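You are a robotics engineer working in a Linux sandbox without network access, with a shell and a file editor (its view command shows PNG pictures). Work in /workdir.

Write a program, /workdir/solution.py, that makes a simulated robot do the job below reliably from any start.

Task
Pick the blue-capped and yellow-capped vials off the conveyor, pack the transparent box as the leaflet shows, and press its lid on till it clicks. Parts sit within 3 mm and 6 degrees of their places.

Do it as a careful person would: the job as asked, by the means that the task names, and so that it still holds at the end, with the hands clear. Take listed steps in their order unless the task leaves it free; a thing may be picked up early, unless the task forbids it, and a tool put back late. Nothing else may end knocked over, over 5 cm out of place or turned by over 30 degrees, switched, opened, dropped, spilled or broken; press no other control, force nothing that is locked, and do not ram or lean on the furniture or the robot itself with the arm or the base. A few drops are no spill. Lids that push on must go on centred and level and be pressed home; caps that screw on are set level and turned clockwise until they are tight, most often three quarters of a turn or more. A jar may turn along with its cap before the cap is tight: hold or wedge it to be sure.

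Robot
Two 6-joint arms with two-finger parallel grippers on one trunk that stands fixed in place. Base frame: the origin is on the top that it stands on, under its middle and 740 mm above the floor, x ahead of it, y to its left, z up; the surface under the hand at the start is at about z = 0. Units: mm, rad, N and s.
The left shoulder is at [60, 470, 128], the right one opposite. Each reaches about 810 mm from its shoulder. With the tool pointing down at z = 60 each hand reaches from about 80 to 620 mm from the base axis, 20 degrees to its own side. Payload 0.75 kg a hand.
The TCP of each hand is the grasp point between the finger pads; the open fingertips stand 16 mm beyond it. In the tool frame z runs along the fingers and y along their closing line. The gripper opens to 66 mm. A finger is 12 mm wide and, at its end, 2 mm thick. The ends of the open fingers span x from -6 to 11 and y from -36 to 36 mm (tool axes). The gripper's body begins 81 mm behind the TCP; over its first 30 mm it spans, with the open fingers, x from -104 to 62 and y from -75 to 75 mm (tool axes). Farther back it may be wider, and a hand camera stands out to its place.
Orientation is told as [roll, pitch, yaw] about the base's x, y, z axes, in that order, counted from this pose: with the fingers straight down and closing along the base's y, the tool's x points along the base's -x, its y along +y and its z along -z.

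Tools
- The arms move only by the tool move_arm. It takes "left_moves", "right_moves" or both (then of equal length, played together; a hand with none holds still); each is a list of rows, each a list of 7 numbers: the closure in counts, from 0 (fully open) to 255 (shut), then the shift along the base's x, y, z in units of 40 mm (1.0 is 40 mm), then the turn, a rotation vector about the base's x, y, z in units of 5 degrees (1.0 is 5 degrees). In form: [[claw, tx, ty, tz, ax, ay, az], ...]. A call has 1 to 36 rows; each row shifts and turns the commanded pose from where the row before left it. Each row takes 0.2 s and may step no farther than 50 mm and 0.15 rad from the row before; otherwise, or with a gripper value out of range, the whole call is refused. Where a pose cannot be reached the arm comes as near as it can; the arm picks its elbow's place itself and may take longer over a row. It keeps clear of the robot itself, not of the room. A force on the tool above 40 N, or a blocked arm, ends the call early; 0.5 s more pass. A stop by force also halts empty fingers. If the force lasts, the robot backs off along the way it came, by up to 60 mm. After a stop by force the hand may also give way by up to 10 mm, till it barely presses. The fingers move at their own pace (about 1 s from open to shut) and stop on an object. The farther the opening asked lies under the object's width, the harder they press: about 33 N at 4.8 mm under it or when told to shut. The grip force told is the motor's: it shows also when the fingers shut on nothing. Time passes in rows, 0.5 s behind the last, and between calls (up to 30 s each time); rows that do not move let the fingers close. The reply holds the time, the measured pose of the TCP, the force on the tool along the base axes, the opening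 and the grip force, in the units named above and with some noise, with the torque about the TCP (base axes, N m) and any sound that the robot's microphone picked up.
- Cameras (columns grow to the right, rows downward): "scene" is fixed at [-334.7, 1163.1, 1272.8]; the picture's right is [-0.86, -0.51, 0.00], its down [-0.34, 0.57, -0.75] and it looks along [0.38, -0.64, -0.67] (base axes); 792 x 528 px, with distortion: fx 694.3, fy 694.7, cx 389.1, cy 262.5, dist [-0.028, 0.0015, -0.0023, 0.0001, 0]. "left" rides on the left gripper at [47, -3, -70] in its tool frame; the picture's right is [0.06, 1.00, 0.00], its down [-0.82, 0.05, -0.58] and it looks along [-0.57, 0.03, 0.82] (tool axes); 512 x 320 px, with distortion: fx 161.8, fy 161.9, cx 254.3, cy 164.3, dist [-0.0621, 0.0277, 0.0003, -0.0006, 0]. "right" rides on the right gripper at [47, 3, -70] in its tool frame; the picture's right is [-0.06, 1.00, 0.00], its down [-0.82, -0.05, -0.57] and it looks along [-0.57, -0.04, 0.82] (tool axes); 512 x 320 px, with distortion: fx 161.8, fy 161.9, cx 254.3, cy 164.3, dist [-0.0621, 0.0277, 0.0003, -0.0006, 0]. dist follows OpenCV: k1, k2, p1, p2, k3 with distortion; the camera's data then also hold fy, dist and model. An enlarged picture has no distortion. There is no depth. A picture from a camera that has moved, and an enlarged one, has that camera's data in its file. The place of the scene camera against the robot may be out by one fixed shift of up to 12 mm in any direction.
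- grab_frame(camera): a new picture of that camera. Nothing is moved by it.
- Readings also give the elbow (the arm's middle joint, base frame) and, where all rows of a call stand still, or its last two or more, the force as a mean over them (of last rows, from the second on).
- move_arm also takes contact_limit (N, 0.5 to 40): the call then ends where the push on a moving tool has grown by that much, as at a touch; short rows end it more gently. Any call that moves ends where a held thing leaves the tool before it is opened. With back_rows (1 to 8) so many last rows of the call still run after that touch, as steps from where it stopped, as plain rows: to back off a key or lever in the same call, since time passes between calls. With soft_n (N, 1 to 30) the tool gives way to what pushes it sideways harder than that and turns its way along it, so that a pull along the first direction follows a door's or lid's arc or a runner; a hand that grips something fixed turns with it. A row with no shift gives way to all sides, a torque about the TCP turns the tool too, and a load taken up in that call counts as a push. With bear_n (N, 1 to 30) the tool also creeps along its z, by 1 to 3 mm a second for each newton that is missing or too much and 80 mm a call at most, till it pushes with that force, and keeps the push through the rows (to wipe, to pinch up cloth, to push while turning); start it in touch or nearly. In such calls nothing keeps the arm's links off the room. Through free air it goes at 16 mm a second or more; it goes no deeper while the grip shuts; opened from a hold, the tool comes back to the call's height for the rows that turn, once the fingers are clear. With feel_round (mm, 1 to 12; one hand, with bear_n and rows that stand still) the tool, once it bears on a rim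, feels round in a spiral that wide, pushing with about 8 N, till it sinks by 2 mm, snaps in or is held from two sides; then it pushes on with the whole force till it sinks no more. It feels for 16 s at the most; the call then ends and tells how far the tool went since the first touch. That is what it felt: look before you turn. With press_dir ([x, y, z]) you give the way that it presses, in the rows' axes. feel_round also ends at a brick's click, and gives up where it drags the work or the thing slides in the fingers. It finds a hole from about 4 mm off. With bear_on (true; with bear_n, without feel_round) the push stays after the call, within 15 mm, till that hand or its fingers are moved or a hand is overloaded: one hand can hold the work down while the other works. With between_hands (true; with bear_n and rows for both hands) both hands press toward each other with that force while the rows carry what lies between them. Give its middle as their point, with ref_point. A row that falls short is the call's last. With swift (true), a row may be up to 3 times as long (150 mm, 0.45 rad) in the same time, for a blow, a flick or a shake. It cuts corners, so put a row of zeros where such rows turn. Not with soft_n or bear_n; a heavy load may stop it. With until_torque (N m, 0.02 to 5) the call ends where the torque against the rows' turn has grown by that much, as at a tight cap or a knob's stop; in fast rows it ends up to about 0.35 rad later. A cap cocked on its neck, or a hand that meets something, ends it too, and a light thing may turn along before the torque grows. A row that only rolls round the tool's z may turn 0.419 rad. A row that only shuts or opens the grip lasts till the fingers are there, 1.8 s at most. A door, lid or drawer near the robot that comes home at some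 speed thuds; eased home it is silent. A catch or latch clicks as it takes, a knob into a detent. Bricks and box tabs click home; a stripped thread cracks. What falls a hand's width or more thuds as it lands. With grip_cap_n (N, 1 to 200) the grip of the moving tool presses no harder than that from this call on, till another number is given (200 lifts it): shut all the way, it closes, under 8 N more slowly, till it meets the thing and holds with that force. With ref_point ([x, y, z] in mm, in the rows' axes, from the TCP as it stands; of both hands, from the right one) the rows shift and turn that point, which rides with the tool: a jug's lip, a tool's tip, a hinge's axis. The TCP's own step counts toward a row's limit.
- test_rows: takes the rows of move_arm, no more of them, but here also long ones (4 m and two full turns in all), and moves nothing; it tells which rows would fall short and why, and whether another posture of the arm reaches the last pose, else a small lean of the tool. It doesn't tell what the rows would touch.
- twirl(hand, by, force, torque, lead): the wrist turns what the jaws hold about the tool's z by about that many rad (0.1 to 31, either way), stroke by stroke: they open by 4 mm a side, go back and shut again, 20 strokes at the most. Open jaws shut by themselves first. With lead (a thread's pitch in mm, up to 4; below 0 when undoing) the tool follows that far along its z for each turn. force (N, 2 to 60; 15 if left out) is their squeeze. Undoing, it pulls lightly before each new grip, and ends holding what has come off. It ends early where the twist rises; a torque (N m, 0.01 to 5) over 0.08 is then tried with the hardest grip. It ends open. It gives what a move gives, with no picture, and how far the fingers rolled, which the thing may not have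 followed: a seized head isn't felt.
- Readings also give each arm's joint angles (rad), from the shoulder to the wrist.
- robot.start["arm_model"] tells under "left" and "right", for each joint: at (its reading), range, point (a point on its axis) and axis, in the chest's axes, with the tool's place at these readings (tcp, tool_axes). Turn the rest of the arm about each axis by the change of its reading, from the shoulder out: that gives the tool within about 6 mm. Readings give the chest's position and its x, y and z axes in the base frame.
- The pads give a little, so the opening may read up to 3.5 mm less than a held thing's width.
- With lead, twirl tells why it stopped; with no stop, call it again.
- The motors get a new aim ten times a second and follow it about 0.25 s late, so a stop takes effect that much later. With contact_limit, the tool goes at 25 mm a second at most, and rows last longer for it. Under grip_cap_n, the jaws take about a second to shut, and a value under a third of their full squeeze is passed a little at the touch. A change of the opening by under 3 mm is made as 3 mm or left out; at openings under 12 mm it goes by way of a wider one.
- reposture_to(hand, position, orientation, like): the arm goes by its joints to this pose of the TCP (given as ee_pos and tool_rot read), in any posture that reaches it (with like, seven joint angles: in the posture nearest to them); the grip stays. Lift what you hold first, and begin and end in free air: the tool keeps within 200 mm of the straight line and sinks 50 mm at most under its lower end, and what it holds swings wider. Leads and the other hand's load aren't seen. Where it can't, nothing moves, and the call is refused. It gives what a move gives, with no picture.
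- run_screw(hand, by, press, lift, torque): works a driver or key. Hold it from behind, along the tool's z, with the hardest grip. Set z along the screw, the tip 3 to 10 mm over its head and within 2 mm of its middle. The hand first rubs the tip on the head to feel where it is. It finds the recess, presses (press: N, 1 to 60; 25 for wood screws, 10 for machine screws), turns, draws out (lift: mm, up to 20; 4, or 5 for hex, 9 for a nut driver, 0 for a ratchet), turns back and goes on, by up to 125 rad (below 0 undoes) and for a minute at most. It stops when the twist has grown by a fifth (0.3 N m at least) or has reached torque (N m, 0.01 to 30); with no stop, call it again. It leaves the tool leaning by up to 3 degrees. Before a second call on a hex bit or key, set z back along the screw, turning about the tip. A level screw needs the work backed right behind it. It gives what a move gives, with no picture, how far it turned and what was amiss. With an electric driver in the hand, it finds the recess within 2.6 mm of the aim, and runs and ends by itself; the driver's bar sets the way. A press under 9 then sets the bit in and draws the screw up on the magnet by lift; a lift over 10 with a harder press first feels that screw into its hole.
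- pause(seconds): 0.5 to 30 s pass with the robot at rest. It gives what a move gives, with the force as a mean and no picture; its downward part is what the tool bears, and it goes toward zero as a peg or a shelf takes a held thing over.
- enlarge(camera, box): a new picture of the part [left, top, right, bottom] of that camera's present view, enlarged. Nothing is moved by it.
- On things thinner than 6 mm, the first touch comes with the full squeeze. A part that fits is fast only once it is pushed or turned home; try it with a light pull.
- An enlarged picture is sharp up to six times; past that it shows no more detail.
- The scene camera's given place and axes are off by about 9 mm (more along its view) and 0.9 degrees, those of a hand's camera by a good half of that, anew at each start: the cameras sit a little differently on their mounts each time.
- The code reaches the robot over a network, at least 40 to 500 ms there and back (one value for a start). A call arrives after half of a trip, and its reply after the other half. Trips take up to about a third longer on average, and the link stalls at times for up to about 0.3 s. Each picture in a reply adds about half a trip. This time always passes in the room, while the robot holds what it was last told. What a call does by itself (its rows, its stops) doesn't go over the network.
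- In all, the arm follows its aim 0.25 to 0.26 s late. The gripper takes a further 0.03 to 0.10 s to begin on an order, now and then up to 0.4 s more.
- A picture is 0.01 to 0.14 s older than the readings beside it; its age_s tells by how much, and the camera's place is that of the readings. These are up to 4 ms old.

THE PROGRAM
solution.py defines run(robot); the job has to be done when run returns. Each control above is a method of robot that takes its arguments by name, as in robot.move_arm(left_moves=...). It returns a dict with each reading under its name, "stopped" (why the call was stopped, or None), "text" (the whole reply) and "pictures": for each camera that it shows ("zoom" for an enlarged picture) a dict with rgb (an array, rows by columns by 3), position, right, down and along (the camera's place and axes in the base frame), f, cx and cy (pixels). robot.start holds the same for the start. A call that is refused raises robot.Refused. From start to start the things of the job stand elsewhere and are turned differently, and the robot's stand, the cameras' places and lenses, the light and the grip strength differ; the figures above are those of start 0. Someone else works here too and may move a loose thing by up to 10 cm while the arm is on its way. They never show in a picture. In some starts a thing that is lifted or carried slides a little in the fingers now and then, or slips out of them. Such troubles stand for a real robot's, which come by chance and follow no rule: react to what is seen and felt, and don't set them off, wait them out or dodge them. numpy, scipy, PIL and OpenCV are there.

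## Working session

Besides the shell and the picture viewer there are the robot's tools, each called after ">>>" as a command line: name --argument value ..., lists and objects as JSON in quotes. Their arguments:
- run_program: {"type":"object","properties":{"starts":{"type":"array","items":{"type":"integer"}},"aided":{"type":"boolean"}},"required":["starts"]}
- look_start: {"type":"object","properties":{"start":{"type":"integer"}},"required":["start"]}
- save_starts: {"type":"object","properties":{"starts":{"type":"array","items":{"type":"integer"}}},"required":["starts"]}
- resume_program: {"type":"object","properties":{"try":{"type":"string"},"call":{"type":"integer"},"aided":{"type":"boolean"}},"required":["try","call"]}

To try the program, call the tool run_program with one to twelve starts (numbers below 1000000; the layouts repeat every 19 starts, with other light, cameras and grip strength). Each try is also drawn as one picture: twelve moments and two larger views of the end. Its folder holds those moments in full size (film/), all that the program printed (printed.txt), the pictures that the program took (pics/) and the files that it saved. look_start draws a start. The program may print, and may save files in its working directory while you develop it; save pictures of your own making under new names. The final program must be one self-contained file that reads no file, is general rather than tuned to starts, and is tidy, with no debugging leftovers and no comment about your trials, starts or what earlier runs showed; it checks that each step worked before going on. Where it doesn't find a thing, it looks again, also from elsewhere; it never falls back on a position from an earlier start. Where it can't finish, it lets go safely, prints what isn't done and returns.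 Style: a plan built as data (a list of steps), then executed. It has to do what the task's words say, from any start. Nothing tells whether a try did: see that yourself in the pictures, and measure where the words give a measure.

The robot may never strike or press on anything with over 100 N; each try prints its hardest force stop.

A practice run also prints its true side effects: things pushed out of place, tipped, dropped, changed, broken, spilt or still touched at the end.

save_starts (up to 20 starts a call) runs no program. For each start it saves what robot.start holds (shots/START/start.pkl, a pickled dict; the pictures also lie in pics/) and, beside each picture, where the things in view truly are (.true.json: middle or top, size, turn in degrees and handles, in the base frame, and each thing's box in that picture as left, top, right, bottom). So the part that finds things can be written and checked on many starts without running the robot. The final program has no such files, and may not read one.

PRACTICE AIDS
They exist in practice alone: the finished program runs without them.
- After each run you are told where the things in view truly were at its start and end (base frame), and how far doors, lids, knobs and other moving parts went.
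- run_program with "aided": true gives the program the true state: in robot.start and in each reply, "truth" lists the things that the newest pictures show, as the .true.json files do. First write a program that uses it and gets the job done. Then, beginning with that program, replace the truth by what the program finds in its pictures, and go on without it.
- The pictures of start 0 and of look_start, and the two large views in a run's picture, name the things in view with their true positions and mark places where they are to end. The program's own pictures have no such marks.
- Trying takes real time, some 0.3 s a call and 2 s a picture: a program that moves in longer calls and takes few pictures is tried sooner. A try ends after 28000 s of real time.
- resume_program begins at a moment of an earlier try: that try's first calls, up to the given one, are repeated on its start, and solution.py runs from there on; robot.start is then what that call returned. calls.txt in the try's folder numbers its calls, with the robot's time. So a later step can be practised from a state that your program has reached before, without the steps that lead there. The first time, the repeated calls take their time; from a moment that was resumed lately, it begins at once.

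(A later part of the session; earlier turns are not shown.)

```bash
cd /workdir && cat src/30_vision.py src/40_parts.py
```

```text
# ---------------------------------------------------------------- vision

CLEAR_VIEW = np.array([-np.sin(7 * DEG), 0, np.cos(7 * DEG)])    # tool axes: amid what the fingers leave free
GLARE = 0.6                                                      # about so many pixels blur spreads a white face

# Points on a thing's edges: the edge's direction, the direction in which the picture's layer
# falls off, the layer (see View.layer) and, for thin bright lines rather than steps, their width.
Edges = namedtuple('Edges', 'points along falling layer width')
Fit = namedtuple('Fit', 'pose covariance share count')
Post = namedtuple('Post', 'pose radius height')


def unclipped(channel):
    """A colour channel, with an allowance for what an overexposed picture cuts off."""
    return channel + 2.5 * np.maximum(channel - 235, 0)


class View:
    """A picture and the camera that took it."""

    def __init__(self, picture, arm):
        self.rgb = np.asarray(picture['rgb'], np.float32)
        self.focal = np.array([picture['f'], picture.get('fy', picture['f'])])
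        self.centre = np.array([picture['cx'], picture['cy']])
        self.dist = picture.get('dist', np.zeros(5))
        arm.read_camera(camera_pose(picture))
        self.arm, self.angles, self.opening, self.layers = arm, arm.angles, arm.width, {}

    @property
    def pose(self):
        return self.arm.tool_at(self.angles) @ self.arm.lens()

    def pixels(self, points):
        """Pixels of points given in the camera's frame."""
        depth = np.maximum(points[..., 2], 1e-3)
        x, y = np.clip(points[..., 0] / depth, -3, 3), np.clip(points[..., 1] / depth, -3, 3)
        k1, k2, p1, p2, k3 = self.dist
        r2 = x * x + y * y
        radial = 1 + r2 * (k1 + r2 * (k2 + r2 * k3))
        return self.centre + self.focal * np.stack([x * radial + 2 * p1 * x * y + p2 * (r2 + 2 * x * x),
                                                    y * radial + 2 * p2 * x * y + p1 * (r2 + 2 * y * y)], -1)

    def shows(self, points):
        """Which of these points (camera frame) are in the picture and not behind the fingers."""
        pixels = self.pixels(points)
        shown = (points[..., 2] > 20) & np.all((pixels > 3) & (pixels < np.array(self.rgb.shape[1::-1]) - 4), -1)
        lens, margin = self.arm.lens(), 2.5
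        rays = points @ lens[:3, :3].T
        for z in np.linspace(-45, TIP + margin, 12):
            part = (z - lens[2, 3]) / np.maximum(rays[..., 2], 1e-3)
            x, y = lens[0, 3] + part * rays[..., 0], lens[1, 3] + part * rays[..., 1]
            shown &= ~((part < 1) & (x < finger_span(z)[1] + margin) & (np.abs(y) > self.opening / 2 - margin))
        return shown

    def layer(self, name):
        if name not in self.layers:
            self.layers[name] = self.make_layer(name)
        return self.layers[name]

    def sample(self, name, pixels):
        return map_coordinates(self.layer(name), [pixels[..., 1], pixels[..., 0]], order=1, mode='nearest')

    def make_layer(self, name):
        red, green, blue = cv2.split(cv2.GaussianBlur(self.rgb, (0, 0), 0.6))
        grey = (red + green + blue) / 3
        if name == 'grey':
            return grey
        if name == 'bluer':
            return blue - red
        if name == 'azure':                     # as 'bluer', but the conveyor's deep blue counts for little
            return np.minimum(blue - red, 2 * (green - red))
        if name == 'redder':
            return red - blue
        if name in ('lines', 'blue lines'):
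            source = grey if name == 'lines' else blue - red
            return np.minimum(cv2.morphologyEx(source, cv2.MORPH_TOPHAT, np.ones((5, 5), np.uint8)), 20) / 20
        tints = {'blue': np.minimum(green - red, unclipped(blue) - green) * 1.5,
                 'yellow': np.minimum(green, red) - blue - np.maximum(red - green, 0),
                 'orange': (np.minimum(unclipped(red) - green, 1.5 * (green - blue)) * 1.5
                            - np.maximum(green - blue, 0) * 0.5),
                 'red': red - green - 1.5 * np.abs(green - blue)}
        return np.clip(tints[name] / (grey + 30) * 2.5 - 0.25, 0, 1)

    def plan(self, name, middle, reach, height, cell):
        """A layer as it would lie on a level plane (rows along y), and where the picture shows it."""
        ticks = np.arange(-round(reach / cell), round(reach / cell) + 1) * cell
        x, y = np.meshgrid(middle[0] + ticks, middle[1] + ticks)
        points = carry(inv(self.pose), np.stack([x, y, np.full_like(x, height)], -1))
        pixels = self.pixels(points).astype(np.float32)
        return cv2.remap(self.layer(name), pixels, None, cv2.INTER_LINEAR), self.shows(points)


def edges(points, along, falling, layer, width=0.0):
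    points = np.reshape(points, (-1, 3))
    return Edges(points, np.broadcast_to(along, points.shape), np.broadcast_to(falling, points.shape),
                 np.full(len(points), layer, 'U8'), np.full(len(points), width))


def joined(*groups):
    return Edges(*(np.concatenate(field) for field in zip(*groups)))


def arc(middle, radius, angles, layer, falling):
    """Part of a level circle; falling is +1 outward, -1 inward, or a direction."""
    out = spokes(angles)
    return edges(middle + radius * out, np.cross(Z, out), out * falling if np.isscalar(falling) else falling, layer)


def rectangle(length, breadth, height, layer, width=0.0, count=36):
    """A level rectangle of these half sizes; the layer falls off outward."""
    run = np.linspace(-0.93, 0.93, count)[:, None]
    return joined(*(edges(out * far * side + along * run * half + Z * height, along, out * side, layer, width)
                    for out, far, along, half in ((X, length, Y, breadth), (Y, breadth, X, length))
                    for side in (-1, 1)))


def behind(posts, eye, points):
    """Which points are hidden from the eye by one of these cylinders."""
    hidden = np.zeros(len(points), bool)
    for pose, radius, height in posts:
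        start, ends = carry(inv(pose), eye), carry(inv(pose), points)
        rays = ends - start
        fall = np.minimum(rays[:, 2], -1e-6)
        enter, leave = np.clip((height - start[2]) / fall, 0, 1), np.clip(-start[2] / fall, 0, 1)
        part = np.clip(-(rays[:, :2] @ start[:2]) / (norm(rays[:, :2]) ** 2 + 1e-9), enter, leave)
        hidden |= (leave > enter + 1e-4) & (norm(start[:2] + part[:, None] * rays[:, :2]) < radius)
    return hidden


def trace(view, pose, outline, reach):
    """Looks across each edge, within reach pixels; gives the pixels found, their normals, and where it found any."""
    points = carry(pose, outline.points)
    pixels = view.pixels(points)
    along = view.pixels(carry(pose, outline.points + 0.1 * outline.along)) - pixels
    along /= norm(along)[:, None] + 1e-9
    across = along[:, ::-1] * [1, -1]
    across *= np.where(np.sum(across * (view.pixels(carry(pose, outline.points + 0.1 * outline.falling)) - pixels), 1)
                       < 0, -1, 1)[:, None]
    offsets = np.arange(-reach, reach + 0.01, 0.25)
    span = np.where(outline.width > 0, np.maximum(1.8, outline.width * view.focal[0] / points[:, 2]), 0.75)

    def profile(shift):
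        values = np.zeros((len(points), len(offsets)))
        for name in set(outline.layer):
            rows = outline.layer == name
            spots = pixels[rows, None] + (offsets + shift[rows, None])[..., None] * across[rows, None]
            for slide in (-1, 0, 1):
                values[rows] += view.sample(name, spots + slide * along[rows, None]) / 3
        return values

    inside, outside = profile(-span), profile(span)
    strength = inside - outside
    if outline.width.any():
        middle = (profile(-span / 4) + profile(span / 4)) / 2
        strength = np.where(outline.width[:, None] > 0, middle - np.maximum(inside, outside), strength)
    best = np.argmax(strength * (1 - 0.3 * (offsets / reach) ** 2), 1)
    peak = strength[np.arange(len(best)), best]
    weights = np.clip(strength - 0.6 * peak[:, None], 0, None) * (np.abs(offsets - offsets[best, None]) < 2.1) + 1e-9
    found = (peak > np.where(outline.width > 0, 3, 6)) & (best > 0) & (best < len(offsets) - 1)
    return pixels + across * (weights @ offsets / weights.sum(1))[:, None], across, found


def reaches(view, pose, distance):
    """How many pixels to search, round by round, for a thing that may be this far from a pose."""
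    pixels = distance * view.focal[0] / norm(view.pose[:3, 3] - pose[:3, 3])
    return [max(3, pixels), max(3, 0.55 * pixels), 3, 2, 2]


def fit(view, outline, guess, doubt, searches, pivot=None, posts=()):
    """Fits a thing's edges, and the glare round white faces, to the picture.  outline(eye) gives the edges seen from
    a point in the thing's frame; doubt is the guess's spread as a twist about pivot (the camera if left out)."""
    camera = view.pose
    pivot = np.eye(4) if pivot is None else inv(camera) @ pivot
    local, change = inv(pivot) @ inv(camera) @ guess, np.zeros(7)
    doubt = np.r_[np.repeat(doubt, 6 // len(doubt)) * np.repeat([1, DEG], 3), GLARE]
    probes = np.vstack([np.zeros(7), np.diag(doubt * 1e-3)])
    for reach in searches:
        pose = pivot @ twist(change[:6]) @ local
        seen = outline(inv(pose)[:3, 3])
        points = carry(pose, seen.points)
        shown = view.shows(points) & ~behind(posts, camera[:3, 3], carry(camera, points))
        if shown.sum() < 10:
            return Fit(guess, np.diag(doubt[:6] ** 2), 0.0, 0)
        seen = Edges(*(field[shown] for field in seen))
        pixels, across, found = trace(view, pose, seen, reach)
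        slack, white = max(0.35, reach / 7), (seen.layer == 'grey') & (seen.width == 0)
        for _ in range(4):
            trials = change + probes
            poses = np.array([pivot @ twist(trial[:6]) @ local for trial in trials])
            misses = np.sum((view.pixels(carry(poses, seen.points)) - pixels) * across, -1) + trials[:, 6:] * white
            rates = (misses[1:] - misses[0]).T * 1e3
            weights = found / (1 + (misses[0] / slack) ** 2) / (3 * slack) ** 2
            information = rates.T @ (rates * weights[:, None]) + np.eye(7)
            change -= doubt * np.linalg.solve(information, rates.T @ (weights * misses[0]) + change / doubt)
    good = found & (np.abs(misses[0]) < 0.8)
    covariance = np.linalg.inv(information) * np.outer(doubt, doubt)
    return Fit(camera @ pivot @ twist(change[:6]) @ local, covariance[:6, :6], good.mean(), int(good.sum()))


def shove(view, outline, guess, reach, posts=()):
    """Of the poses within reach of a guess on its own level, the one whose edges show best."""
    camera = view.pose
    seen = outline(carry(inv(guess), camera[:3, 3]))
    points = carry(guess, seen.points)
    shown = view.shows(carry(inv(camera), points)) & ~behind(posts, camera[:3, 3], points)
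    shifts = ring(0, reach, 0.4)
    points, falling = points[shown] + shifts[:, None], seen.falling[shown] @ guess[:3, :3].T
    bright, dark = (view.sample('grey', view.pixels(carry(inv(camera), points + side * falling)))
                    for side in (-0.6, 0.6))
    score = np.clip((bright - dark) / (bright + dark + 1), -0.03, 0.2).sum(1)
    return shifted(guess, shifts[np.argmax(score * (1 - 0.2 * (norm(shifts) / reach) ** 2))])


def match(layers, middle, cell, yaws, scales=(1.0,), count=3):
    """Slides a pattern over plans; layers are (plan, points, weight).  Gives the best (score, x, y, yaw, scale)."""
    best, which = np.full(layers[0][0].shape, -np.inf), np.zeros(layers[0][0].shape, int)
    options = [(yaw, scale) for yaw in yaws for scale in scales]
    for index, (yaw, scale) in enumerate(options):
        score = 0
        for plan, points, weight in layers:
            cells = np.round(points @ turn(Z * yaw).T * scale / cell).astype(int)[:, :2]
            half = np.abs(cells).max()
            kernel = np.zeros((2 * half + 1,) * 2, np.float32)
            np.add.at(kernel, (cells[:, 1] + half, cells[:, 0] + half), weight / len(cells))
            score = score + cv2.filter2D(np.float32(plan), -1, kernel, borderType=cv2.BORDER_CONSTANT)
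        which[score > best], best = index, np.maximum(best, score)
    nearby = cv2.dilate(np.float32(best), np.ones((int(24 / cell) | 1,) * 2, np.uint8))
    peaks = sorted(zip(*np.nonzero(best >= nearby - 1e-7)), key=lambda at: -best[at])[:count]
    ticks = (np.arange(len(best)) - len(best) // 2) * cell
    return [(best[row, column], middle[0] + ticks[column], middle[1] + ticks[row], *options[which[row, column]])
            for row, column in peaks]


def patch(length, breadth, step):
    x, y = np.meshgrid(np.arange(-length, length + 0.01, step), np.arange(-breadth, breadth + 0.01, step))
    return np.stack([x.ravel(), y.ravel(), np.zeros(x.size)], -1)


def border(length, breadth):
    return np.array([(length * x, breadth * y, 0) for run in np.linspace(-1, 1, 16) for side in (-1, 1)
                     for x, y in ((run, side), (side, run))])


def ring(inner, outer, step):
    points = patch(np.ceil(outer / step) * step, np.ceil(outer / step) * step, step)
    return points[(norm(points) >= inner) & (norm(points) <= outer)]


# ---------------------------------------------------------------- the parts: their shapes and how they are found

Block = namedtuple('Block', 'pose length breadth radius top')      # an upright prism with rounded corners
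ROUND = np.linspace(0, 2 * np.pi, 24, endpoint=False)
BELT = 50.0                                                        # height of the conveyor


def level(pose):
    return flat(*pose[:3, 3], heading(pose))


def pick_out(outline, keep):
    return Edges(*(field[keep] for field in outline))


class Part:
    """A sort of thing.  Its frame lies amid its foot; lengths and breadths are half sizes.  It is gripped where
    it has its width, in one of its grips (how low the fingertips go, and how far short of its middle they stay),
    and goes as deep as its sink into its seat."""
    yaws = ROUND                # the tool's yaws, from the part's length, at which it can be gripped
    turns = (0.0, np.pi)        # the turns that leave it the same
    doubt = (8, 8, 3, 1, 1, 3)  # how well spot() places it, in mm and degrees
    least = 60                  # so many points of its outline must be found
    lean, zoom = 0.0, 1.0       # the best lean of the tool, and the best enlargement of pictures, at close quarters
    cant = 8 * DEG              # how much it may tilt on its way into its seat
    bite, drop = 4.5, 5.0       # so deep it must be to count as in, and from so high it may be left to settle
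    play = 3.0                  # so near the middle of its seat it is set down
    margin = 14.0               # how much wider than the part the fingers open to take it

    @classmethod
    def leaning(cls, leans):
        """How ill these leans of the tool suit it."""
        return ((leans - cls.lean) / (15 * DEG)) ** 2

    def locate(self, view, middle, reach, floor=0.0, posts=()):
        """Good fits of such parts round a point, best first."""
        fits = [self.refine(view, guess, posts) for guess in self.spot(view, middle, reach, floor)]
        return sorted(filter(self.trusts, fits), key=lambda found: -found.count)

    def refine(self, view, guess, posts=(), off=6):
        """The fit of such a part that lies about so far off a pose at most."""
        return fit(view, self.outline, guess, self.doubt, reaches(view, guess, off), guess, posts)

    def trusts(self, found):
        return found.share > 0.7 and found.count >= self.least

    def turned_like(self, pose, other):
        """Of the poses that look the same as this one, the nearest to the other."""
        alike = [pose @ flat(0, 0, 0, turned) for turned in self.turns]
        return min(alike, key=lambda pose: abs(wrap(heading(pose) - heading(other))))


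class Insert(Part):
    name, length, breadth, slab, height = 'insert', 111.35, 66.35, 19.0, 38.0
    width, grips, sink = 30.0, [(22, 0)], 58.0
    cant, bite, drop, play = 3 * DEG, 2.5, 10.0, 0.6
    holes = np.array([[along, across, 0.0] for across in (0, -41, 41) for along in (-86, -45, 45, 86)])
    hull = border(length, breadth)

    def openings(self, eye, angles=np.linspace(0, 2 * np.pi, 48, endpoint=False), *more):
        top = joined(*(arc(hole + Z * self.slab, 12.9, angles, 'grey', -1) for hole in self.holes), *more)
        hidden = behind([Post(np.eye(4), self.width / 2 + 1, self.height + 1)], eye, top.points)
        return joined(pick_out(top, ~hidden), arc(Z * self.height, 10.7, angles, 'grey', -1))

    def outline(self, eye):
        return self.openings(eye, ROUND, rectangle(self.length, self.breadth, self.slab, 'grey'))

    def blocks(self, pose):
        return [Block(level(pose), self.length, self.breadth, 0, pose[2, 3] + self.slab),
                Block(level(pose), 0, 0, self.width / 2, pose[2, 3] + self.height)]

    def spot(self, view, middle, reach, floor, yaws=np.arange(0, 180, 6) * DEG):
        """Likely poses: a bright slab with dark holes."""
        plan, shown = view.plan('grey', middle, reach + 130, floor + self.slab, 4.0)
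        plan = np.log(np.clip(plan, 60, 255)) * shown
        plan -= cv2.GaussianBlur(plan, (0, 0), 4) / (cv2.GaussianBlur(np.float32(shown), (0, 0), 4) + 1e-3)
        plan = np.clip(plan, -0.15, 0.15) / 0.15 * shown
        slab = patch(108, 64, 4)
        nearest = norm(slab[:, None] - self.holes).min(1)
        layers = [(plan, slab[nearest < 10], -1.0), (plan, slab[(nearest > 15) & (nearest < 24)], 1.0)]
        eye = view.pose[:3, 3]
        return [frame(eye + (np.array([x, y, floor + self.slab]) - eye) / scale - Z * self.slab, turn(Z * yaw))
                for score, x, y, yaw, scale in match(layers, middle, 4.0, yaws, (0.92, 1.0, 1.08)) if score > 0.35]

    def locate(self, view, middle, reach, floor=0.0, posts=()):
        """As for any part, but it also works with a camera that is not yet calibrated."""
        fits = [fit(view, self.outline, guess, (15, 5), reaches(view, guess, 10), guess, posts)
                for guess in self.spot(view, middle, reach, floor)]
        good = [found for found in fits if found.share > 0.85 and found.count > 120 and tilt(found.pose) < 12 * DEG]
        return sorted(good, key=lambda found: -found.count)


class Box(Part):
    name, length, breadth, floor, height = 'box', 116.0, 71.0, 4.0, 62.0
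    rim, foot = (114.5, 69.5, 62.0), (112.8, 67.9, 4.4)            # the bright lines along its edges

    def mouth(self, eye):
        return rectangle(*self.rim, 'grey', 3.0)

    def clear_rim(self, eye):
        """The rim but for walls that are seen edge on, where it merges with the edge of the insert."""
        rim = self.mouth(eye)
        return pick_out(rim, np.abs(np.sum((eye - rim.points) * rim.falling, 1)) > 20)

    def outline(self, eye):
        foot = rectangle(*self.foot, 'grey', 2.5)
        return joined(self.mouth(eye), pick_out(foot, np.sum((eye - foot.points) * foot.falling, 1) < -10))

    def blocks(self, pose):
        return [Block(level(pose) @ frame(out * side * (far - 1.5)), *size, 0, self.height) for side in (-1, 1)
                for out, far, size in ((X, self.length, (1.5, self.breadth)), (Y, self.breadth, (self.length, 1.5)))]

    def spot(self, view, middle, reach, floor):
        """Likely poses: two bright rectangles, one above the other, between four black corner blocks."""
        rim = np.multiply(*view.plan('lines', middle, reach + 150, self.rim[2], 3.0))
        foot = np.multiply(*view.plan('lines', middle, reach + 150, self.foot[2], 3.0))
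        grey, shown = view.plan('grey', middle, reach + 150, 8.0, 3.0)
        dark = np.clip(1 - grey / np.median(grey[shown]), -0.1, 0.4) / 0.4 * shown if shown.any() else 0 * grey
        corners = np.vstack([(points + place) * [i, j, 0] for i in (-1, 1) for j in (-1, 1)
                             for points, place in ((patch(3, 12, 3), (124, 62, 0)), (patch(9, 3, 3), (104, 79, 0)))])
        sides = rectangle(124, 79, 0, '').points
        layers = [(rim, rectangle(*self.rim, '').points, 1.0), (foot, rectangle(*self.foot, '').points, 1.0),
                  (foot, patch(100, 55, 5), -1.0), (dark, corners, 0.7),
                  (dark, sides[(np.abs(sides[:, 0]) < 80) | (np.abs(sides[:, 1]) < 35)], -0.7)]
        return [flat(x, y, floor, yaw) for _, x, y, yaw, _ in match(layers, middle, 3.0, np.arange(0, 180, 2) * DEG)]


class Lid(Part):
    name, length, breadth, plate, height = 'lid', 116.0, 71.0, 10.4, 31.0
    width, grips, sink = 14.0, [(14, 0)], 6.0
    yaws = ROUND[[0, 12]]
    least, lean = 30, 20 * DEG
    cant, bite, drop = 1 * DEG, 1.5, 4.5
    rim, handle = (114.7, 69.3, 8.2), (27.5, 6.7, 30.4)            # the blue line round it, and its blue bar
    hull = border(length, breadth)

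    def outline(self, eye):
        top, foot = (rectangle(*size, 'bluer', count=14) for size in (self.handle, (27.0, 6.0, self.plate)))
        facing = np.sum((eye - top.points) * top.falling, 1) > 0
        return joined(rectangle(*self.rim, 'bluer', 2.5), pick_out(top, ~facing), pick_out(foot, facing))

    def blocks(self, pose):
        return [Block(level(pose), self.length, self.breadth, 0, pose[2, 3] + self.plate),
                Block(level(pose), *self.handle[:2], 0, pose[2, 3] + self.height)]

    def spot(self, view, middle, reach, floor):
        """Likely poses: a blue bar in the middle of a blue rectangle."""
        bar = np.multiply(*view.plan('blue', middle, reach + 140, floor + self.height - 3, 3.0))
        rim = np.multiply(*view.plan('blue lines', middle, reach + 140, floor + self.rim[2], 3.0))
        layers = [(bar, patch(21, 3, 3), 1.0), (bar, ring(45, 60, 3), -2.0),
                  (rim, rectangle(*self.rim, '').points, 1.5), (rim, ring(40, 60, 3), -1.5)]
        return [flat(x, y, floor, yaw) for score, x, y, yaw, _ in match(layers, middle, 3.0, np.arange(0, 180, 2) * DEG)
                if score > 0.6]


class Round(Part):
    """A small cylinder with a coloured top."""
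    turns = ROUND
    doubt = (4, 4, 2, 0.7, 0.7, 0.01)
    least = 30
    lean, zoom = 12 * DEG, 2.0

    def __init__(self, name, colour):
        self.name, self.colour = name, colour
        self.layer, self.top = ('bluer', 'azure') if colour == 'blue' else ('redder', 'redder')
        self.hull = self.width / 2 * spokes(ROUND[::3])

    def trusts(self, found):
        return found.share > 0.5 and found.count >= self.least

    def sides(self, eye):
        """The angles round the axis that face the eye, those that do not, and the two between them."""
        towards = np.arctan2(eye[1], eye[0])
        half = np.arccos(min(1.0, self.width / 2 / (norm(eye[:2]) + 1e-9)))
        angles = np.linspace(-np.pi, np.pi, 72, endpoint=False)
        return (towards + angles[np.abs(angles) < half - 0.1], towards + angles[np.abs(angles) >= half],
                [towards - half, towards + half] if half > 0 else [])

    def blocks(self, pose):
        return [Block(level(pose), 0, 0, self.width / 2, pose[2, 3] + self.height)]

    def spot(self, view, middle, reach, floor):
        """Likely places: discs of its colour at the height of its top."""
        plan = np.multiply(*view.plan(self.colour, middle, reach + 25, floor + self.height - 1, 2.0))
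        layers = [(plan, ring(0, self.width / 2 - 2.5, 2), 1.0), (plan, ring(16, 20, 2), -0.7)]
        return [flat(x, y, floor) for score, x, y, _, _ in match(layers, middle, 2.0, [0.0], count=12)
                if score > 0.4 and np.abs(np.subtract((x, y), middle[:2])).max() <= reach]


class Vial(Round):
    height, width, grips, sink = 48.0, 24.0, [(29, 0), (32, 0), (35, 0)], 16.0

    def outline(self, eye):
        """The cap, and the band of the same colour on the label."""
        near, far, _ = self.sides(eye)
        cap = joined(arc(Z * 47.6, 11.25, far, self.top, 1), arc(Z * 43.4, 11.25, near, self.layer, 1))
        band = joined(arc(Z * 28.2, 12.0, near, self.layer, Z), arc(Z * 22.9, 12.0, near, self.layer, -Z))
        return joined(cap, pick_out(band, ~behind([Post(frame(Z * 39), 12.7, 9)], eye, band.points)))


class Canister(Round):
    height, width, grips, sink = 32.0, 19.4, [(24, 0), (21.5, 3.5)], 20.0
    margin = 9.0

    def outline(self, eye):
        near, far, between = self.sides(eye)
        axis = np.linspace(3, 29, 14)[:, None] * Z
        flanks = [edges(axis + self.width / 2 * out, Z, out, self.layer) for out in spokes(between)]
        return joined(arc(Z * 31.3, 9.65, far, self.layer, 1), arc(Z * 1.3, 9.55, near, self.layer, 1), *flanks)


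INSERT, BOX, LID, DESICCANT = Insert(), Box(), Lid(), Canister('desiccant', 'orange')
YELLOW, BLUE, RED = VIALS = [Vial(f'{colour}-capped vial', colour) for colour in ('yellow', 'blue', 'red')]


@dataclass(eq=False)
class Thing:
    kind: Part
    pose: np.ndarray

    @property
    def place(self):
        return self.pose[:3, 3]
```

```bash
cd /workdir && cat src/50_bench.py; cat mk.sh; awk 'length>120' src/*.py
```

```text
# ---------------------------------------------------------------- the bench: what is where, and the calibration

Sighting = namedtuple('Sighting', 'arm angles levers mark seen weight')
SIGHT_NOISE = np.diag(np.repeat([0.15, 0.06 * DEG], 3) ** 2)
LONGEST_REACH = 592.0                                              # shoulder to wrist
SPARE = 14.0                                                       # of it, kept in hand when planning
CLEAR = 15.0                                                       # room that is kept on the way
LIFT = 80.0                                                        # about so far a part is lifted from its place
SHOULDER = 105.0                                                   # radius of a shoulder's housing
TABLE = Block(np.eye(4), 2000, 2000, 0, 0)
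TRUNK = Block(np.eye(4), 0, 0, 55, 100), Block(frame(-X * 10), 0, 0, 35, 900)      # its foot, and the mast behind
# The station's fixed parts, from the middle of the box.  The conveyor's frame, rails, brackets and motor
# (x, y, half sizes, top); the front of the leaflet's stand with its ledge (z and x), its half breadth; the back wall.
CONVEYOR = 155.0
FIXTURES = [(CONVEYOR, 0, 35, 472, BELT), (CONVEYOR, 0, 28, 472, 64),
            *((CONVEYOR, y, 38, 9, 66) for y in (-420, -140, 140, 420)), (CONVEYOR + 100, 452, 65, 22, 55)]
STAND_FRONT = (30, 56, 66, 96, 396), (297, 272, 272, 302, 452)
STAND_BREADTH, WALL = 238.0, 445.0
NEAREST_STATION = flat(175, 0, 0)                                  # to keep clear of till the box has been seen
# The gripper's rail, camera, bracket and wrist: tool x, half sizes, the spacing of points, and their tool z.
BODY = [(0, 22.5, 75, 15, [-70]), (0, 30, 75, 30, [-96]), (51, 11, 11, 22, [-68, -90]),
        (-80, 25, 25, 25, [-94, -132]), (0, 33, 33, 33, [-140, -220])]


def hand_points(opening):
    """Points on the surface of the gripper, in the tool frame."""
    z = np.array([16, 10, 4, -2, -9, -17, -26, -36, -48, -62.0])
    low, high, thick = finger_span(z)
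    fingers = [np.stack([x, side * (opening / 2 + y), z], -1)
               for x in (low, (low + high) / 2, high) for y in (0 * z, thick) for side in (-1, 1)]
    body = [patch(length, breadth, step) + [x, 0, z] for x, length, breadth, step, heights in BODY for z in heights]
    return np.vstack(fingers + body)


def clearance(points, blocks):
    """The distance from each point to the nearest block, where that is small."""
    least = np.full(points.shape[:-1], 60.0)
    for pose, length, breadth, radius, top in blocks:
        close = points[..., 2] < top + 60
        near = points[close]
        beyond = np.abs((near[:, :2] - pose[:2, 3]) @ pose[:2, :2]) - (length, breadth)
        side = norm(np.maximum(beyond, 0)) + np.minimum(beyond.max(-1), 0) - radius
        over = near[:, 2] - top
        distance = np.where((side > 0) & (over > 0), np.hypot(side, over), np.maximum(side, over))
        least[close] = np.minimum(least[close], distance)
    return least


def strain(arm, poses, spare=0.0):
    """For each tool pose, how awkward it is for the arm; infinite where it is out of reach, or within spare of that."""
    wrist = carry(poses, WRIST[None])[..., 0, :] - arm.shoulder
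    bearing = np.arctan2(wrist[..., 1], wrist[..., 0])
    stretch = np.minimum(norm(wrist), 600)
    slope = np.arctan2(wrist[..., 2], norm(wrist[..., :2])) - np.arccos(stretch / 606)
    forearm = spokes(bearing) * np.cos(slope)[..., None] + Z * np.sin(slope)[..., None]
    x, y, z = np.einsum('...i,...ij->j...', forearm, poses[..., :3, :3])
    bend = np.arccos(np.clip(z, -1, 1))
    twisted = np.maximum(np.abs(np.arctan2(y, -x)), np.abs(wrap(tool_yaw(poses) - bearing)))
    slack = spare / 3 * DEG
    reached = ((stretch < LONGEST_REACH - spare) & (norm(wrist[..., :2]) > 120 + spare) & (twisted < 166 * DEG - slack)
               & (bend > 10 * DEG + slack) & (bend < 121 * DEG - slack) & (np.abs(bearing) < 125 * DEG))
    awkward = (twisted / (90 * DEG)) ** 2 + (np.maximum(stretch - LONGEST_REACH + 60, 0) / 25) ** 2
    return np.where(reached, awkward, np.inf)


def lifting_strain(arm, poses, spare=SPARE):
    return strain(arm, poses, spare) + strain(arm, shifted(poses, Z * LIFT), spare)


class Calibration:
    """Sightings of marks, which are things of known shape that lie level, and the arms' errors that explain them."""

    def __init__(self, arms):
        self.arms, self.sightings = arms, []

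    def learn(self, view, mark, found):
        """Adds a fit of a mark; returns by how much, at worst, this arm's sightings then disagree."""
        found = fit(view, mark.kind.outline, mark.kind.turned_like(found.pose, mark.pose), (20, 6), [2])
        weight = np.linalg.cholesky(np.linalg.inv(found.covariance + SIGHT_NOISE)).T
        self.sightings.append(Sighting(view.arm, view.angles, view.arm.levers(view.angles), mark,
                                       inv(view.pose) @ found.pose, weight))
        self.adjust()
        return max(norm(s.mark.place - (s.arm.tool_at(s.angles) @ s.arm.lens() @ s.seen)[:3, 3])
                   for s in self.sightings if s.mark is mark and s.arm is view.arm)

    def forget(self, arm):
        self.sightings = [sighting for sighting in self.sightings if sighting.arm is not arm]
        arm.errors, arm.calibrated = np.zeros(len(SPREAD)), False

    def adjust(self):
        marks = list(dict.fromkeys(sighting.mark for sighting in self.sightings))
        count, groups = len(SPREAD), []
        for index, arm in enumerate(self.arms):
            own = [(s.angles, s.levers, marks.index(s.mark), inv(s.seen), s.weight)
                   for s in self.sightings if s.arm is arm]
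            if own:
                groups.append((arm, slice(index * count, (index + 1) * count), *map(np.array, zip(*own))))

        def places(unknowns):
            return np.array([flat(x, y, mark.pose[2, 3], yaw / 100)
                             for mark, (x, y, yaw) in zip(marks, unknowns[2 * count:].reshape(-1, 3))])

        def misses(unknowns):
            result, poses = [unknowns[:2 * count] / 2], places(unknowns)
            for arm, part, angles, levers, which, unseen, weight in groups:
                errors = unknowns[part] * SPREAD
                miss = untwist(inv(arm.tool_at(angles, errors, levers) @ arm.lens(errors)) @ poses[which] @ unseen)
                result.append(np.einsum('nij,nj->ni', weight, miss).ravel() / 2)
            return np.concatenate(result)

        start = np.concatenate([arm.errors / SPREAD for arm in self.arms]
                               + [[*mark.place[:2], heading(mark.pose) * 100] for mark in marks])
        solution = least_squares(lambda change: misses(start + change), 0 * start, method='lm', max_nfev=8 * len(start))
        best = start + solution.x
        for arm, part, *_ in groups:
            arm.errors = best[part] * SPREAD
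        for mark, pose in zip(marks, places(best)):
            mark.pose = pose


class Bench:
    """Both arms, all that has been seen, and the ways between it."""

    def __init__(self, robot):
        self.robot = robot
        self.arms = Arm(robot, 'left'), Arm(robot, 'right')
        self.calibration = Calibration(self.arms)
        self.things = []
        self.box = None
        self.parked = set()

    def nearest(self, point, arms=None):
        return min(arms or self.arms, key=lambda arm: norm(arm.shoulder - point))

    def look(self, arm, at=None, zoom=1.0):
        """A picture from the arm's camera, enlarged round a point if one is given."""
        if at is None or zoom < 1.2:
            return View(self.robot.grab_frame(camera=arm.side)['pictures'][arm.side], arm)
        size = np.array(arm.wide.rgb.shape[1::-1])
        middle = arm.wide.pixels(carry(inv(arm.tool @ arm.lens()), at))
        corner = np.round(np.clip(middle - size / zoom / 2, 0, size - size / zoom))
        box = [int(value) for value in (*corner, *(corner + size / zoom))]
        return View(self.robot.enlarge(camera=arm.side, box=box)['pictures']['zoom'], arm)

    def make_out(self, view, kind, middle, reach, floor, plausible):
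        """The plausible poses of such things in the newest picture; small ones that are in doubt are enlarged."""
        fits = kind.locate(view, middle, reach, floor)
        for guess in filter(plausible, kind.spot(view, middle, reach, floor) if isinstance(kind, Round) else []):
            if all(norm(found.pose[:2, 3] - guess[:2, 3]) > 15 for found in fits):
                found = kind.refine(self.look(view.arm, carry(guess, Z * kind.height * 0.7), 3.0), guess)
                fits += [found] if kind.trusts(found) else []
        return [found.pose for found in fits if plausible(found.pose)]

    @property
    def station(self):
        """The frame of the box's fixture, with x towards the conveyor."""
        return flat(*self.box.place, wrap(heading(self.box.pose) + 90 * DEG, np.pi)) if self.box else NEAREST_STATION

    def obstacles(self, but=None):
        blocks = [TABLE, *TRUNK, *(Block(frame(arm.shoulder), 0, 0, SHOULDER, 200) for arm in self.arms)]
        if self.box:
            blocks += [Block(self.station @ flat(x, y, 0), *size, 0, top) for x, y, *size, top in FIXTURES]
        return blocks + [block for thing in self.things if thing is not but for block in thing.kind.blocks(thing.pose)]

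    def skyline(self):
        """The obstacles, and whatever may stand unseen on the table or the conveyor."""
        vials = BELT + Vial.height
        if not self.box:
            return self.obstacles() + [TABLE._replace(top=vials + 15)]
        return self.obstacles() + [TABLE._replace(top=Vial.height),
                                   Block(self.station @ flat(CONVEYOR, 0, 0), 26, 472, 0, vials)]

    def free(self, points, blocks):
        """The distance from each point to anything, where that is small."""
        x, y, z = np.moveaxis(carry(inv(self.station), points), -1, 0)
        stand = np.interp(z, *STAND_FRONT) - x
        if self.box:
            stand = np.minimum(np.maximum(stand, np.abs(y) - STAND_BREADTH), WALL - x)
        return np.minimum(clearance(points, blocks), stand)

    def room(self, poses, points, blocks):
        """For each tool pose, the least distance from these points of the tool to anything."""
        return self.free(carry(poses, points), blocks).min(-1)

    @staticmethod
    def bulk(arm):
        """Points on the hand and on what it holds, in the tool frame."""
        points = hand_points(max(arm.width, FULL_OPENING * (1 - arm.claw / 255)))
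        return points if arm.load is None else np.vstack([points, carry(arm.load.pose, arm.load.kind.hull)])

    def lifted(self, arm, pose, least=0.0):
        """The lowest pose straight above this one from which the hand is free to go."""
        poses = np.array([shifted(pose, Z * lift) for lift in least + np.arange(0, 200, 6)])
        room = self.room(poses, self.bulk(arm), self.skyline())
        return poses[np.argmax(np.minimum(room, CLEAR + 4))]

    def rise(self, arm):
        """Takes the hand up till it is free to go and, if it is then close beside something tall, away from that."""
        clear = self.lifted(arm, arm.tool)
        if clear[2, 3] > arm.tool[2, 3] + 1:
            arm.pull_up(clear[2, 3] - arm.tool[2, 3] + 3)
        poses = np.array([shifted(arm.tool, 20 * way) for way in (0 * Z, Z, *spokes(ROUND))])
        room = self.room(poses, self.bulk(arm), self.skyline())
        if room[0] < CLEAR / 2:
            arm.move(poses[np.argmax(np.where(np.isfinite(strain(arm, poses)), room, -np.inf))], pace=10.0)

    def go(self, arm, goal, descent=0.0):
        """Takes the tool up, across and down to a pose, with the other arm out of the way."""
        for other in self.arms:
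            if other is not arm and other not in self.parked:
                self.park(other)
        self.parked.discard(arm)
        self.travel(arm, goal, descent)

    def travel(self, arm, goal, descent=0.0):
        self.rise(arm)
        start, end, points, blocks = arm.tool, self.lifted(arm, goal, descent), self.bulk(arm), self.skyline()
        ways = [[shifted(start, Z * up), shifted(end, Z * down)] for up, down in ((0, 0), (30, 0), (0, 30), (50, 50))]
        for x, y in ((240, 200), (200, 330), (280, 120), (280, 330)):
            for z in (20, 70):
                spot = (x, arm.sign * y, max(start[2, 3], end[2, 3]) + z)
                for axes in (end[:3, :3], start[:3, :3], attitude(arm.bearing(spot), 10 * DEG)):
                    ways.append([start, frame(spot, axes), end])
        best, most, pace = None, 5.0, 36.0 if arm.load is None else 28.0
        for way in ways:
            stops = [start] + [pose for pose in way if norm(gap(start, pose)) > 1e-3]
            legs = [arm.route(first, second, 20.0) for first, second in zip(stops, stops[1:])]
            rooms = self.room(np.concatenate([[start], *legs]), points, blocks)
            if rooms.min() > most and arm.trail(stops[1:], pace) is not None:
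                best, most = stops[1:], rooms.min()
                if most > min(CLEAR if arm.calibrated else 2 * CLEAR, rooms[0], rooms[-1]) - 3:
                    break
        if best is None:
            raise Trouble(f'the {arm.side} arm has no clear way')
        if best:
            arm.move(*best, pace=pace)
        if end[2, 3] > goal[2, 3] + 0.5 or (best and best[-1][2, 3] > goal[2, 3] + 0.5):
            arm.move(goal, pace=10.0)

    def park(self, arm):
        spot = arm.shoulder * [1, 1, 0] + [210, -arm.sign * 20, 270]
        self.travel(arm, frame(spot, attitude(arm.bearing(spot))))
        self.parked.add(arm)

    def outlooks(self, arm, point, distances, yaws, leans, rolls=(0,)):
        """The safe tool poses that have a point in clear view, and their strain; angles in degrees."""
        attitudes = [attitude(yaw * DEG, lean * DEG, roll * DEG) for yaw in yaws for lean in leans for roll in rolls]
        sights = [arm.lens()[:3, 3] + distance * CLEAR_VIEW for distance in distances]
        poses = np.array([frame(point - axes @ sight, axes) for axes in attitudes for sight in sights])
        spare, room = (2 * SPARE, CLEAR + 10) if arm.calibrated else (3 * SPARE, 3 * CLEAR)
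        poses = poses[np.isfinite(strain(arm, poses, spare))]
        poses = poses[self.room(poses, hand_points(FULL_OPENING), self.skyline()) > room]
        return poses, strain(arm, poses)

    def face(self, arm, point, distance, yaw=None):
        """Takes the camera above a point, as near this distance and yaw as it can get; False if it cannot."""
        for farther in (1, 1.25, 1.6):
            poses, cost = self.outlooks(arm, point, [distance * farther], range(-180, 180, 15), range(-10, 61, 10))
            if len(poses):
                cost = cost + (np.arccos(-poses[:, 2, 2]) / (25 * DEG)) ** 2
                if yaw is not None:
                    cost = cost + (wrap(tool_yaw(poses) - yaw) / (20 * DEG)) ** 2
                arm.set_opening(FULL_OPENING)
                self.go(arm, poses[np.argmin(cost)])
                return True
        return False

    def survey(self, arm, point, distance, yaw=None, zoom=1.0):
        """A picture of a point that shows as much detail as one from this distance would."""
        if not self.face(arm, point, distance, yaw):
            raise Trouble(f'the {arm.side} arm cannot look there')
        return self.look(arm, point, zoom * norm(carry(arm.tool, arm.lens()[:3, 3]) - point) / distance)

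    def calibrate(self, arm, mark, count=9):
        """Looks at the insert from postures that differ as much as they can."""
        self.calibration.forget(arm)
        middle = mark.place + Z * INSERT.slab
        poses, _ = self.outlooks(arm, middle, (220, 280, 380), range(-180, 180, 30), (-15, 0, 15, 30, 40), (-20, 0, 20))
        if len(poses) < count:
            raise Trouble(f'the {arm.side} arm cannot look at the insert from enough sides')
        wrists = carry(poses, WRIST[None])[:, 0] - arm.shoulder
        twisted = wrap(tool_yaw(poses) - np.arctan2(wrists[:, 1], wrists[:, 0]))
        traits = np.c_[wrists / 120, poses[:, :2, 2] / 0.4, twisted / 0.8]
        chosen = [int(np.argmin(norm(traits - traits.mean(0))))]
        while len(chosen) < count:
            chosen.append(int(np.argmax(norm(traits[:, None] - traits[chosen]).min(1))))
        arm.set_opening(FULL_OPENING)
        seen = 0
        for index in [chosen[0]] + sorted(chosen[1:], key=lambda index: twisted[index]):
            self.go(arm, poses[index])
            view = self.look(arm, middle, norm(carry(arm.tool, arm.lens()[:3, 3]) - middle) / 220)
            for found in INSERT.locate(view, mark.place, 40, mark.place[2])[:1]:
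                if self.calibration.learn(view, mark, found) > 4:
                    raise Trouble('the insert has moved during the calibration')
                seen += 1
        if seen < 6:
            raise Trouble('too few good views of the insert')
        arm.calibrated = True
#!/bin/bash
# mk.sh [extra dev file]: development build with the recorder
cat src/*.py $1 dev/hook.py > solution.py
```

```bash
cd /workdir && cat src/*.py > solution.py && grep -n -B3 -A2 '^# -----' solution.py | head -90; python3 -m pyflakes solution.py 2>&1 | head; python3 -m pycodestyle --max-line-length=120 solution.py 2>&1 | head; python3 -c "import solution; print(len(solution.PLAN))"; wc solution.py; grep -nE "open\(|pickle|truth|import os|print\(" solution.py
```

```text
22-    """A step did not work out."""
23-
24-
25:# ---------------------------------------------------------------- geometry
26-
27-def turn(vector):
--
98-    return np.arctan2(-pose[..., 0, 1], pose[..., 1, 1])
99-
100-
101:# ---------------------------------------------------------------- arms
102-
103-JOINTS = [0, 1, 3, 4, 5, 6]
--
342-    corners = np.array([[x, 0, TIP] for x in finger_span(TIP)[:2]]) - PINCH[:3, 3]
343-    return frame(Z * (height - (corners @ axes[2]).min()) - setback * spokes(yaw), axes) @ inv(PINCH)
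344-
345:# ---------------------------------------------------------------- vision
346-
347-CLEAR_VIEW = np.array([-np.sin(7 * DEG), 0, np.cos(7 * DEG)])    # tool axes: amid what the fingers leave free
--
590-    return points[(norm(points) >= inner) & (norm(points) <= outer)]
591-
592-
593:# ---------------------------------------------------------------- the parts: their shapes and how they are found
594-
595-Block = namedtuple('Block', 'pose length breadth radius top')      # an upright prism with rounded corners
--
815-        return self.pose[:3, 3]
816-
817-
818:# ---------------------------------------------------------------- the bench: what is where, and the calibration
819-
820-Sighting = namedtuple('Sighting', 'arm angles levers mark seen weight')
--
1115-        arm.calibrated = True
1116-
1117-
1118:# ---------------------------------------------------------------- picking up and seating
1119-
1120-LEANS = np.arange(0, 41, 5) * DEG
--
1393-        self.release(arm)
1394-
1395-
1396:# ---------------------------------------------------------------- the steps of the job
1397-
1398-BOSS = len(INSERT.holes)                        # the desiccant's place is numbered after the holes
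--
1624-        bench.things = [thing for thing in (bench.box, self.insert, *self.packed.values(), *self.known(RED)) if thing]
1625-
1626-
1627:# ---------------------------------------------------------------- the plan
1628-
1629-Step = namedtuple('Step', 'title action arguments', defaults=[()])
python3.13: No module named pyflakes
python3.13: No module named pycodestyle
20
 1669 10598 85511 solution.py
1594:        print('The insert is left where its play in the box has let it go.')
1658:            print(f'{step.title}: {trouble}')
1668:            print('Not done:', '; '.join(step.title for step in PLAN[index:-1] or [step]))
```

```bash
cd /workdir && sed -i '1i\\' src/30_vision.py && cat src/*.py > solution.py && sed -n 341,349p solution.py && python3 -c "import solution; print(len(solution.PLAN))" && cp solution.py old/final_candidate_2.py && md5sum solution.py
```

```text
    axes = attitude(yaw, lean)
    corners = np.array([[x, 0, TIP] for x in finger_span(TIP)[:2]]) - PINCH[:3, 3]
    return frame(Z * (height - (corners @ axes[2]).min()) - setback * spokes(yaw), axes) @ inv(PINCH)


# ---------------------------------------------------------------- vision

CLEAR_VIEW = np.array([-np.sin(7 * DEG), 0, np.cos(7 * DEG)])    # tool axes: amid what the fingers leave free
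GLARE = 0.6                                                      # about so many pixels blur spreads a white face
20
1ab1af4b68b11cf459dad1107f5f17ad  solution.py
```

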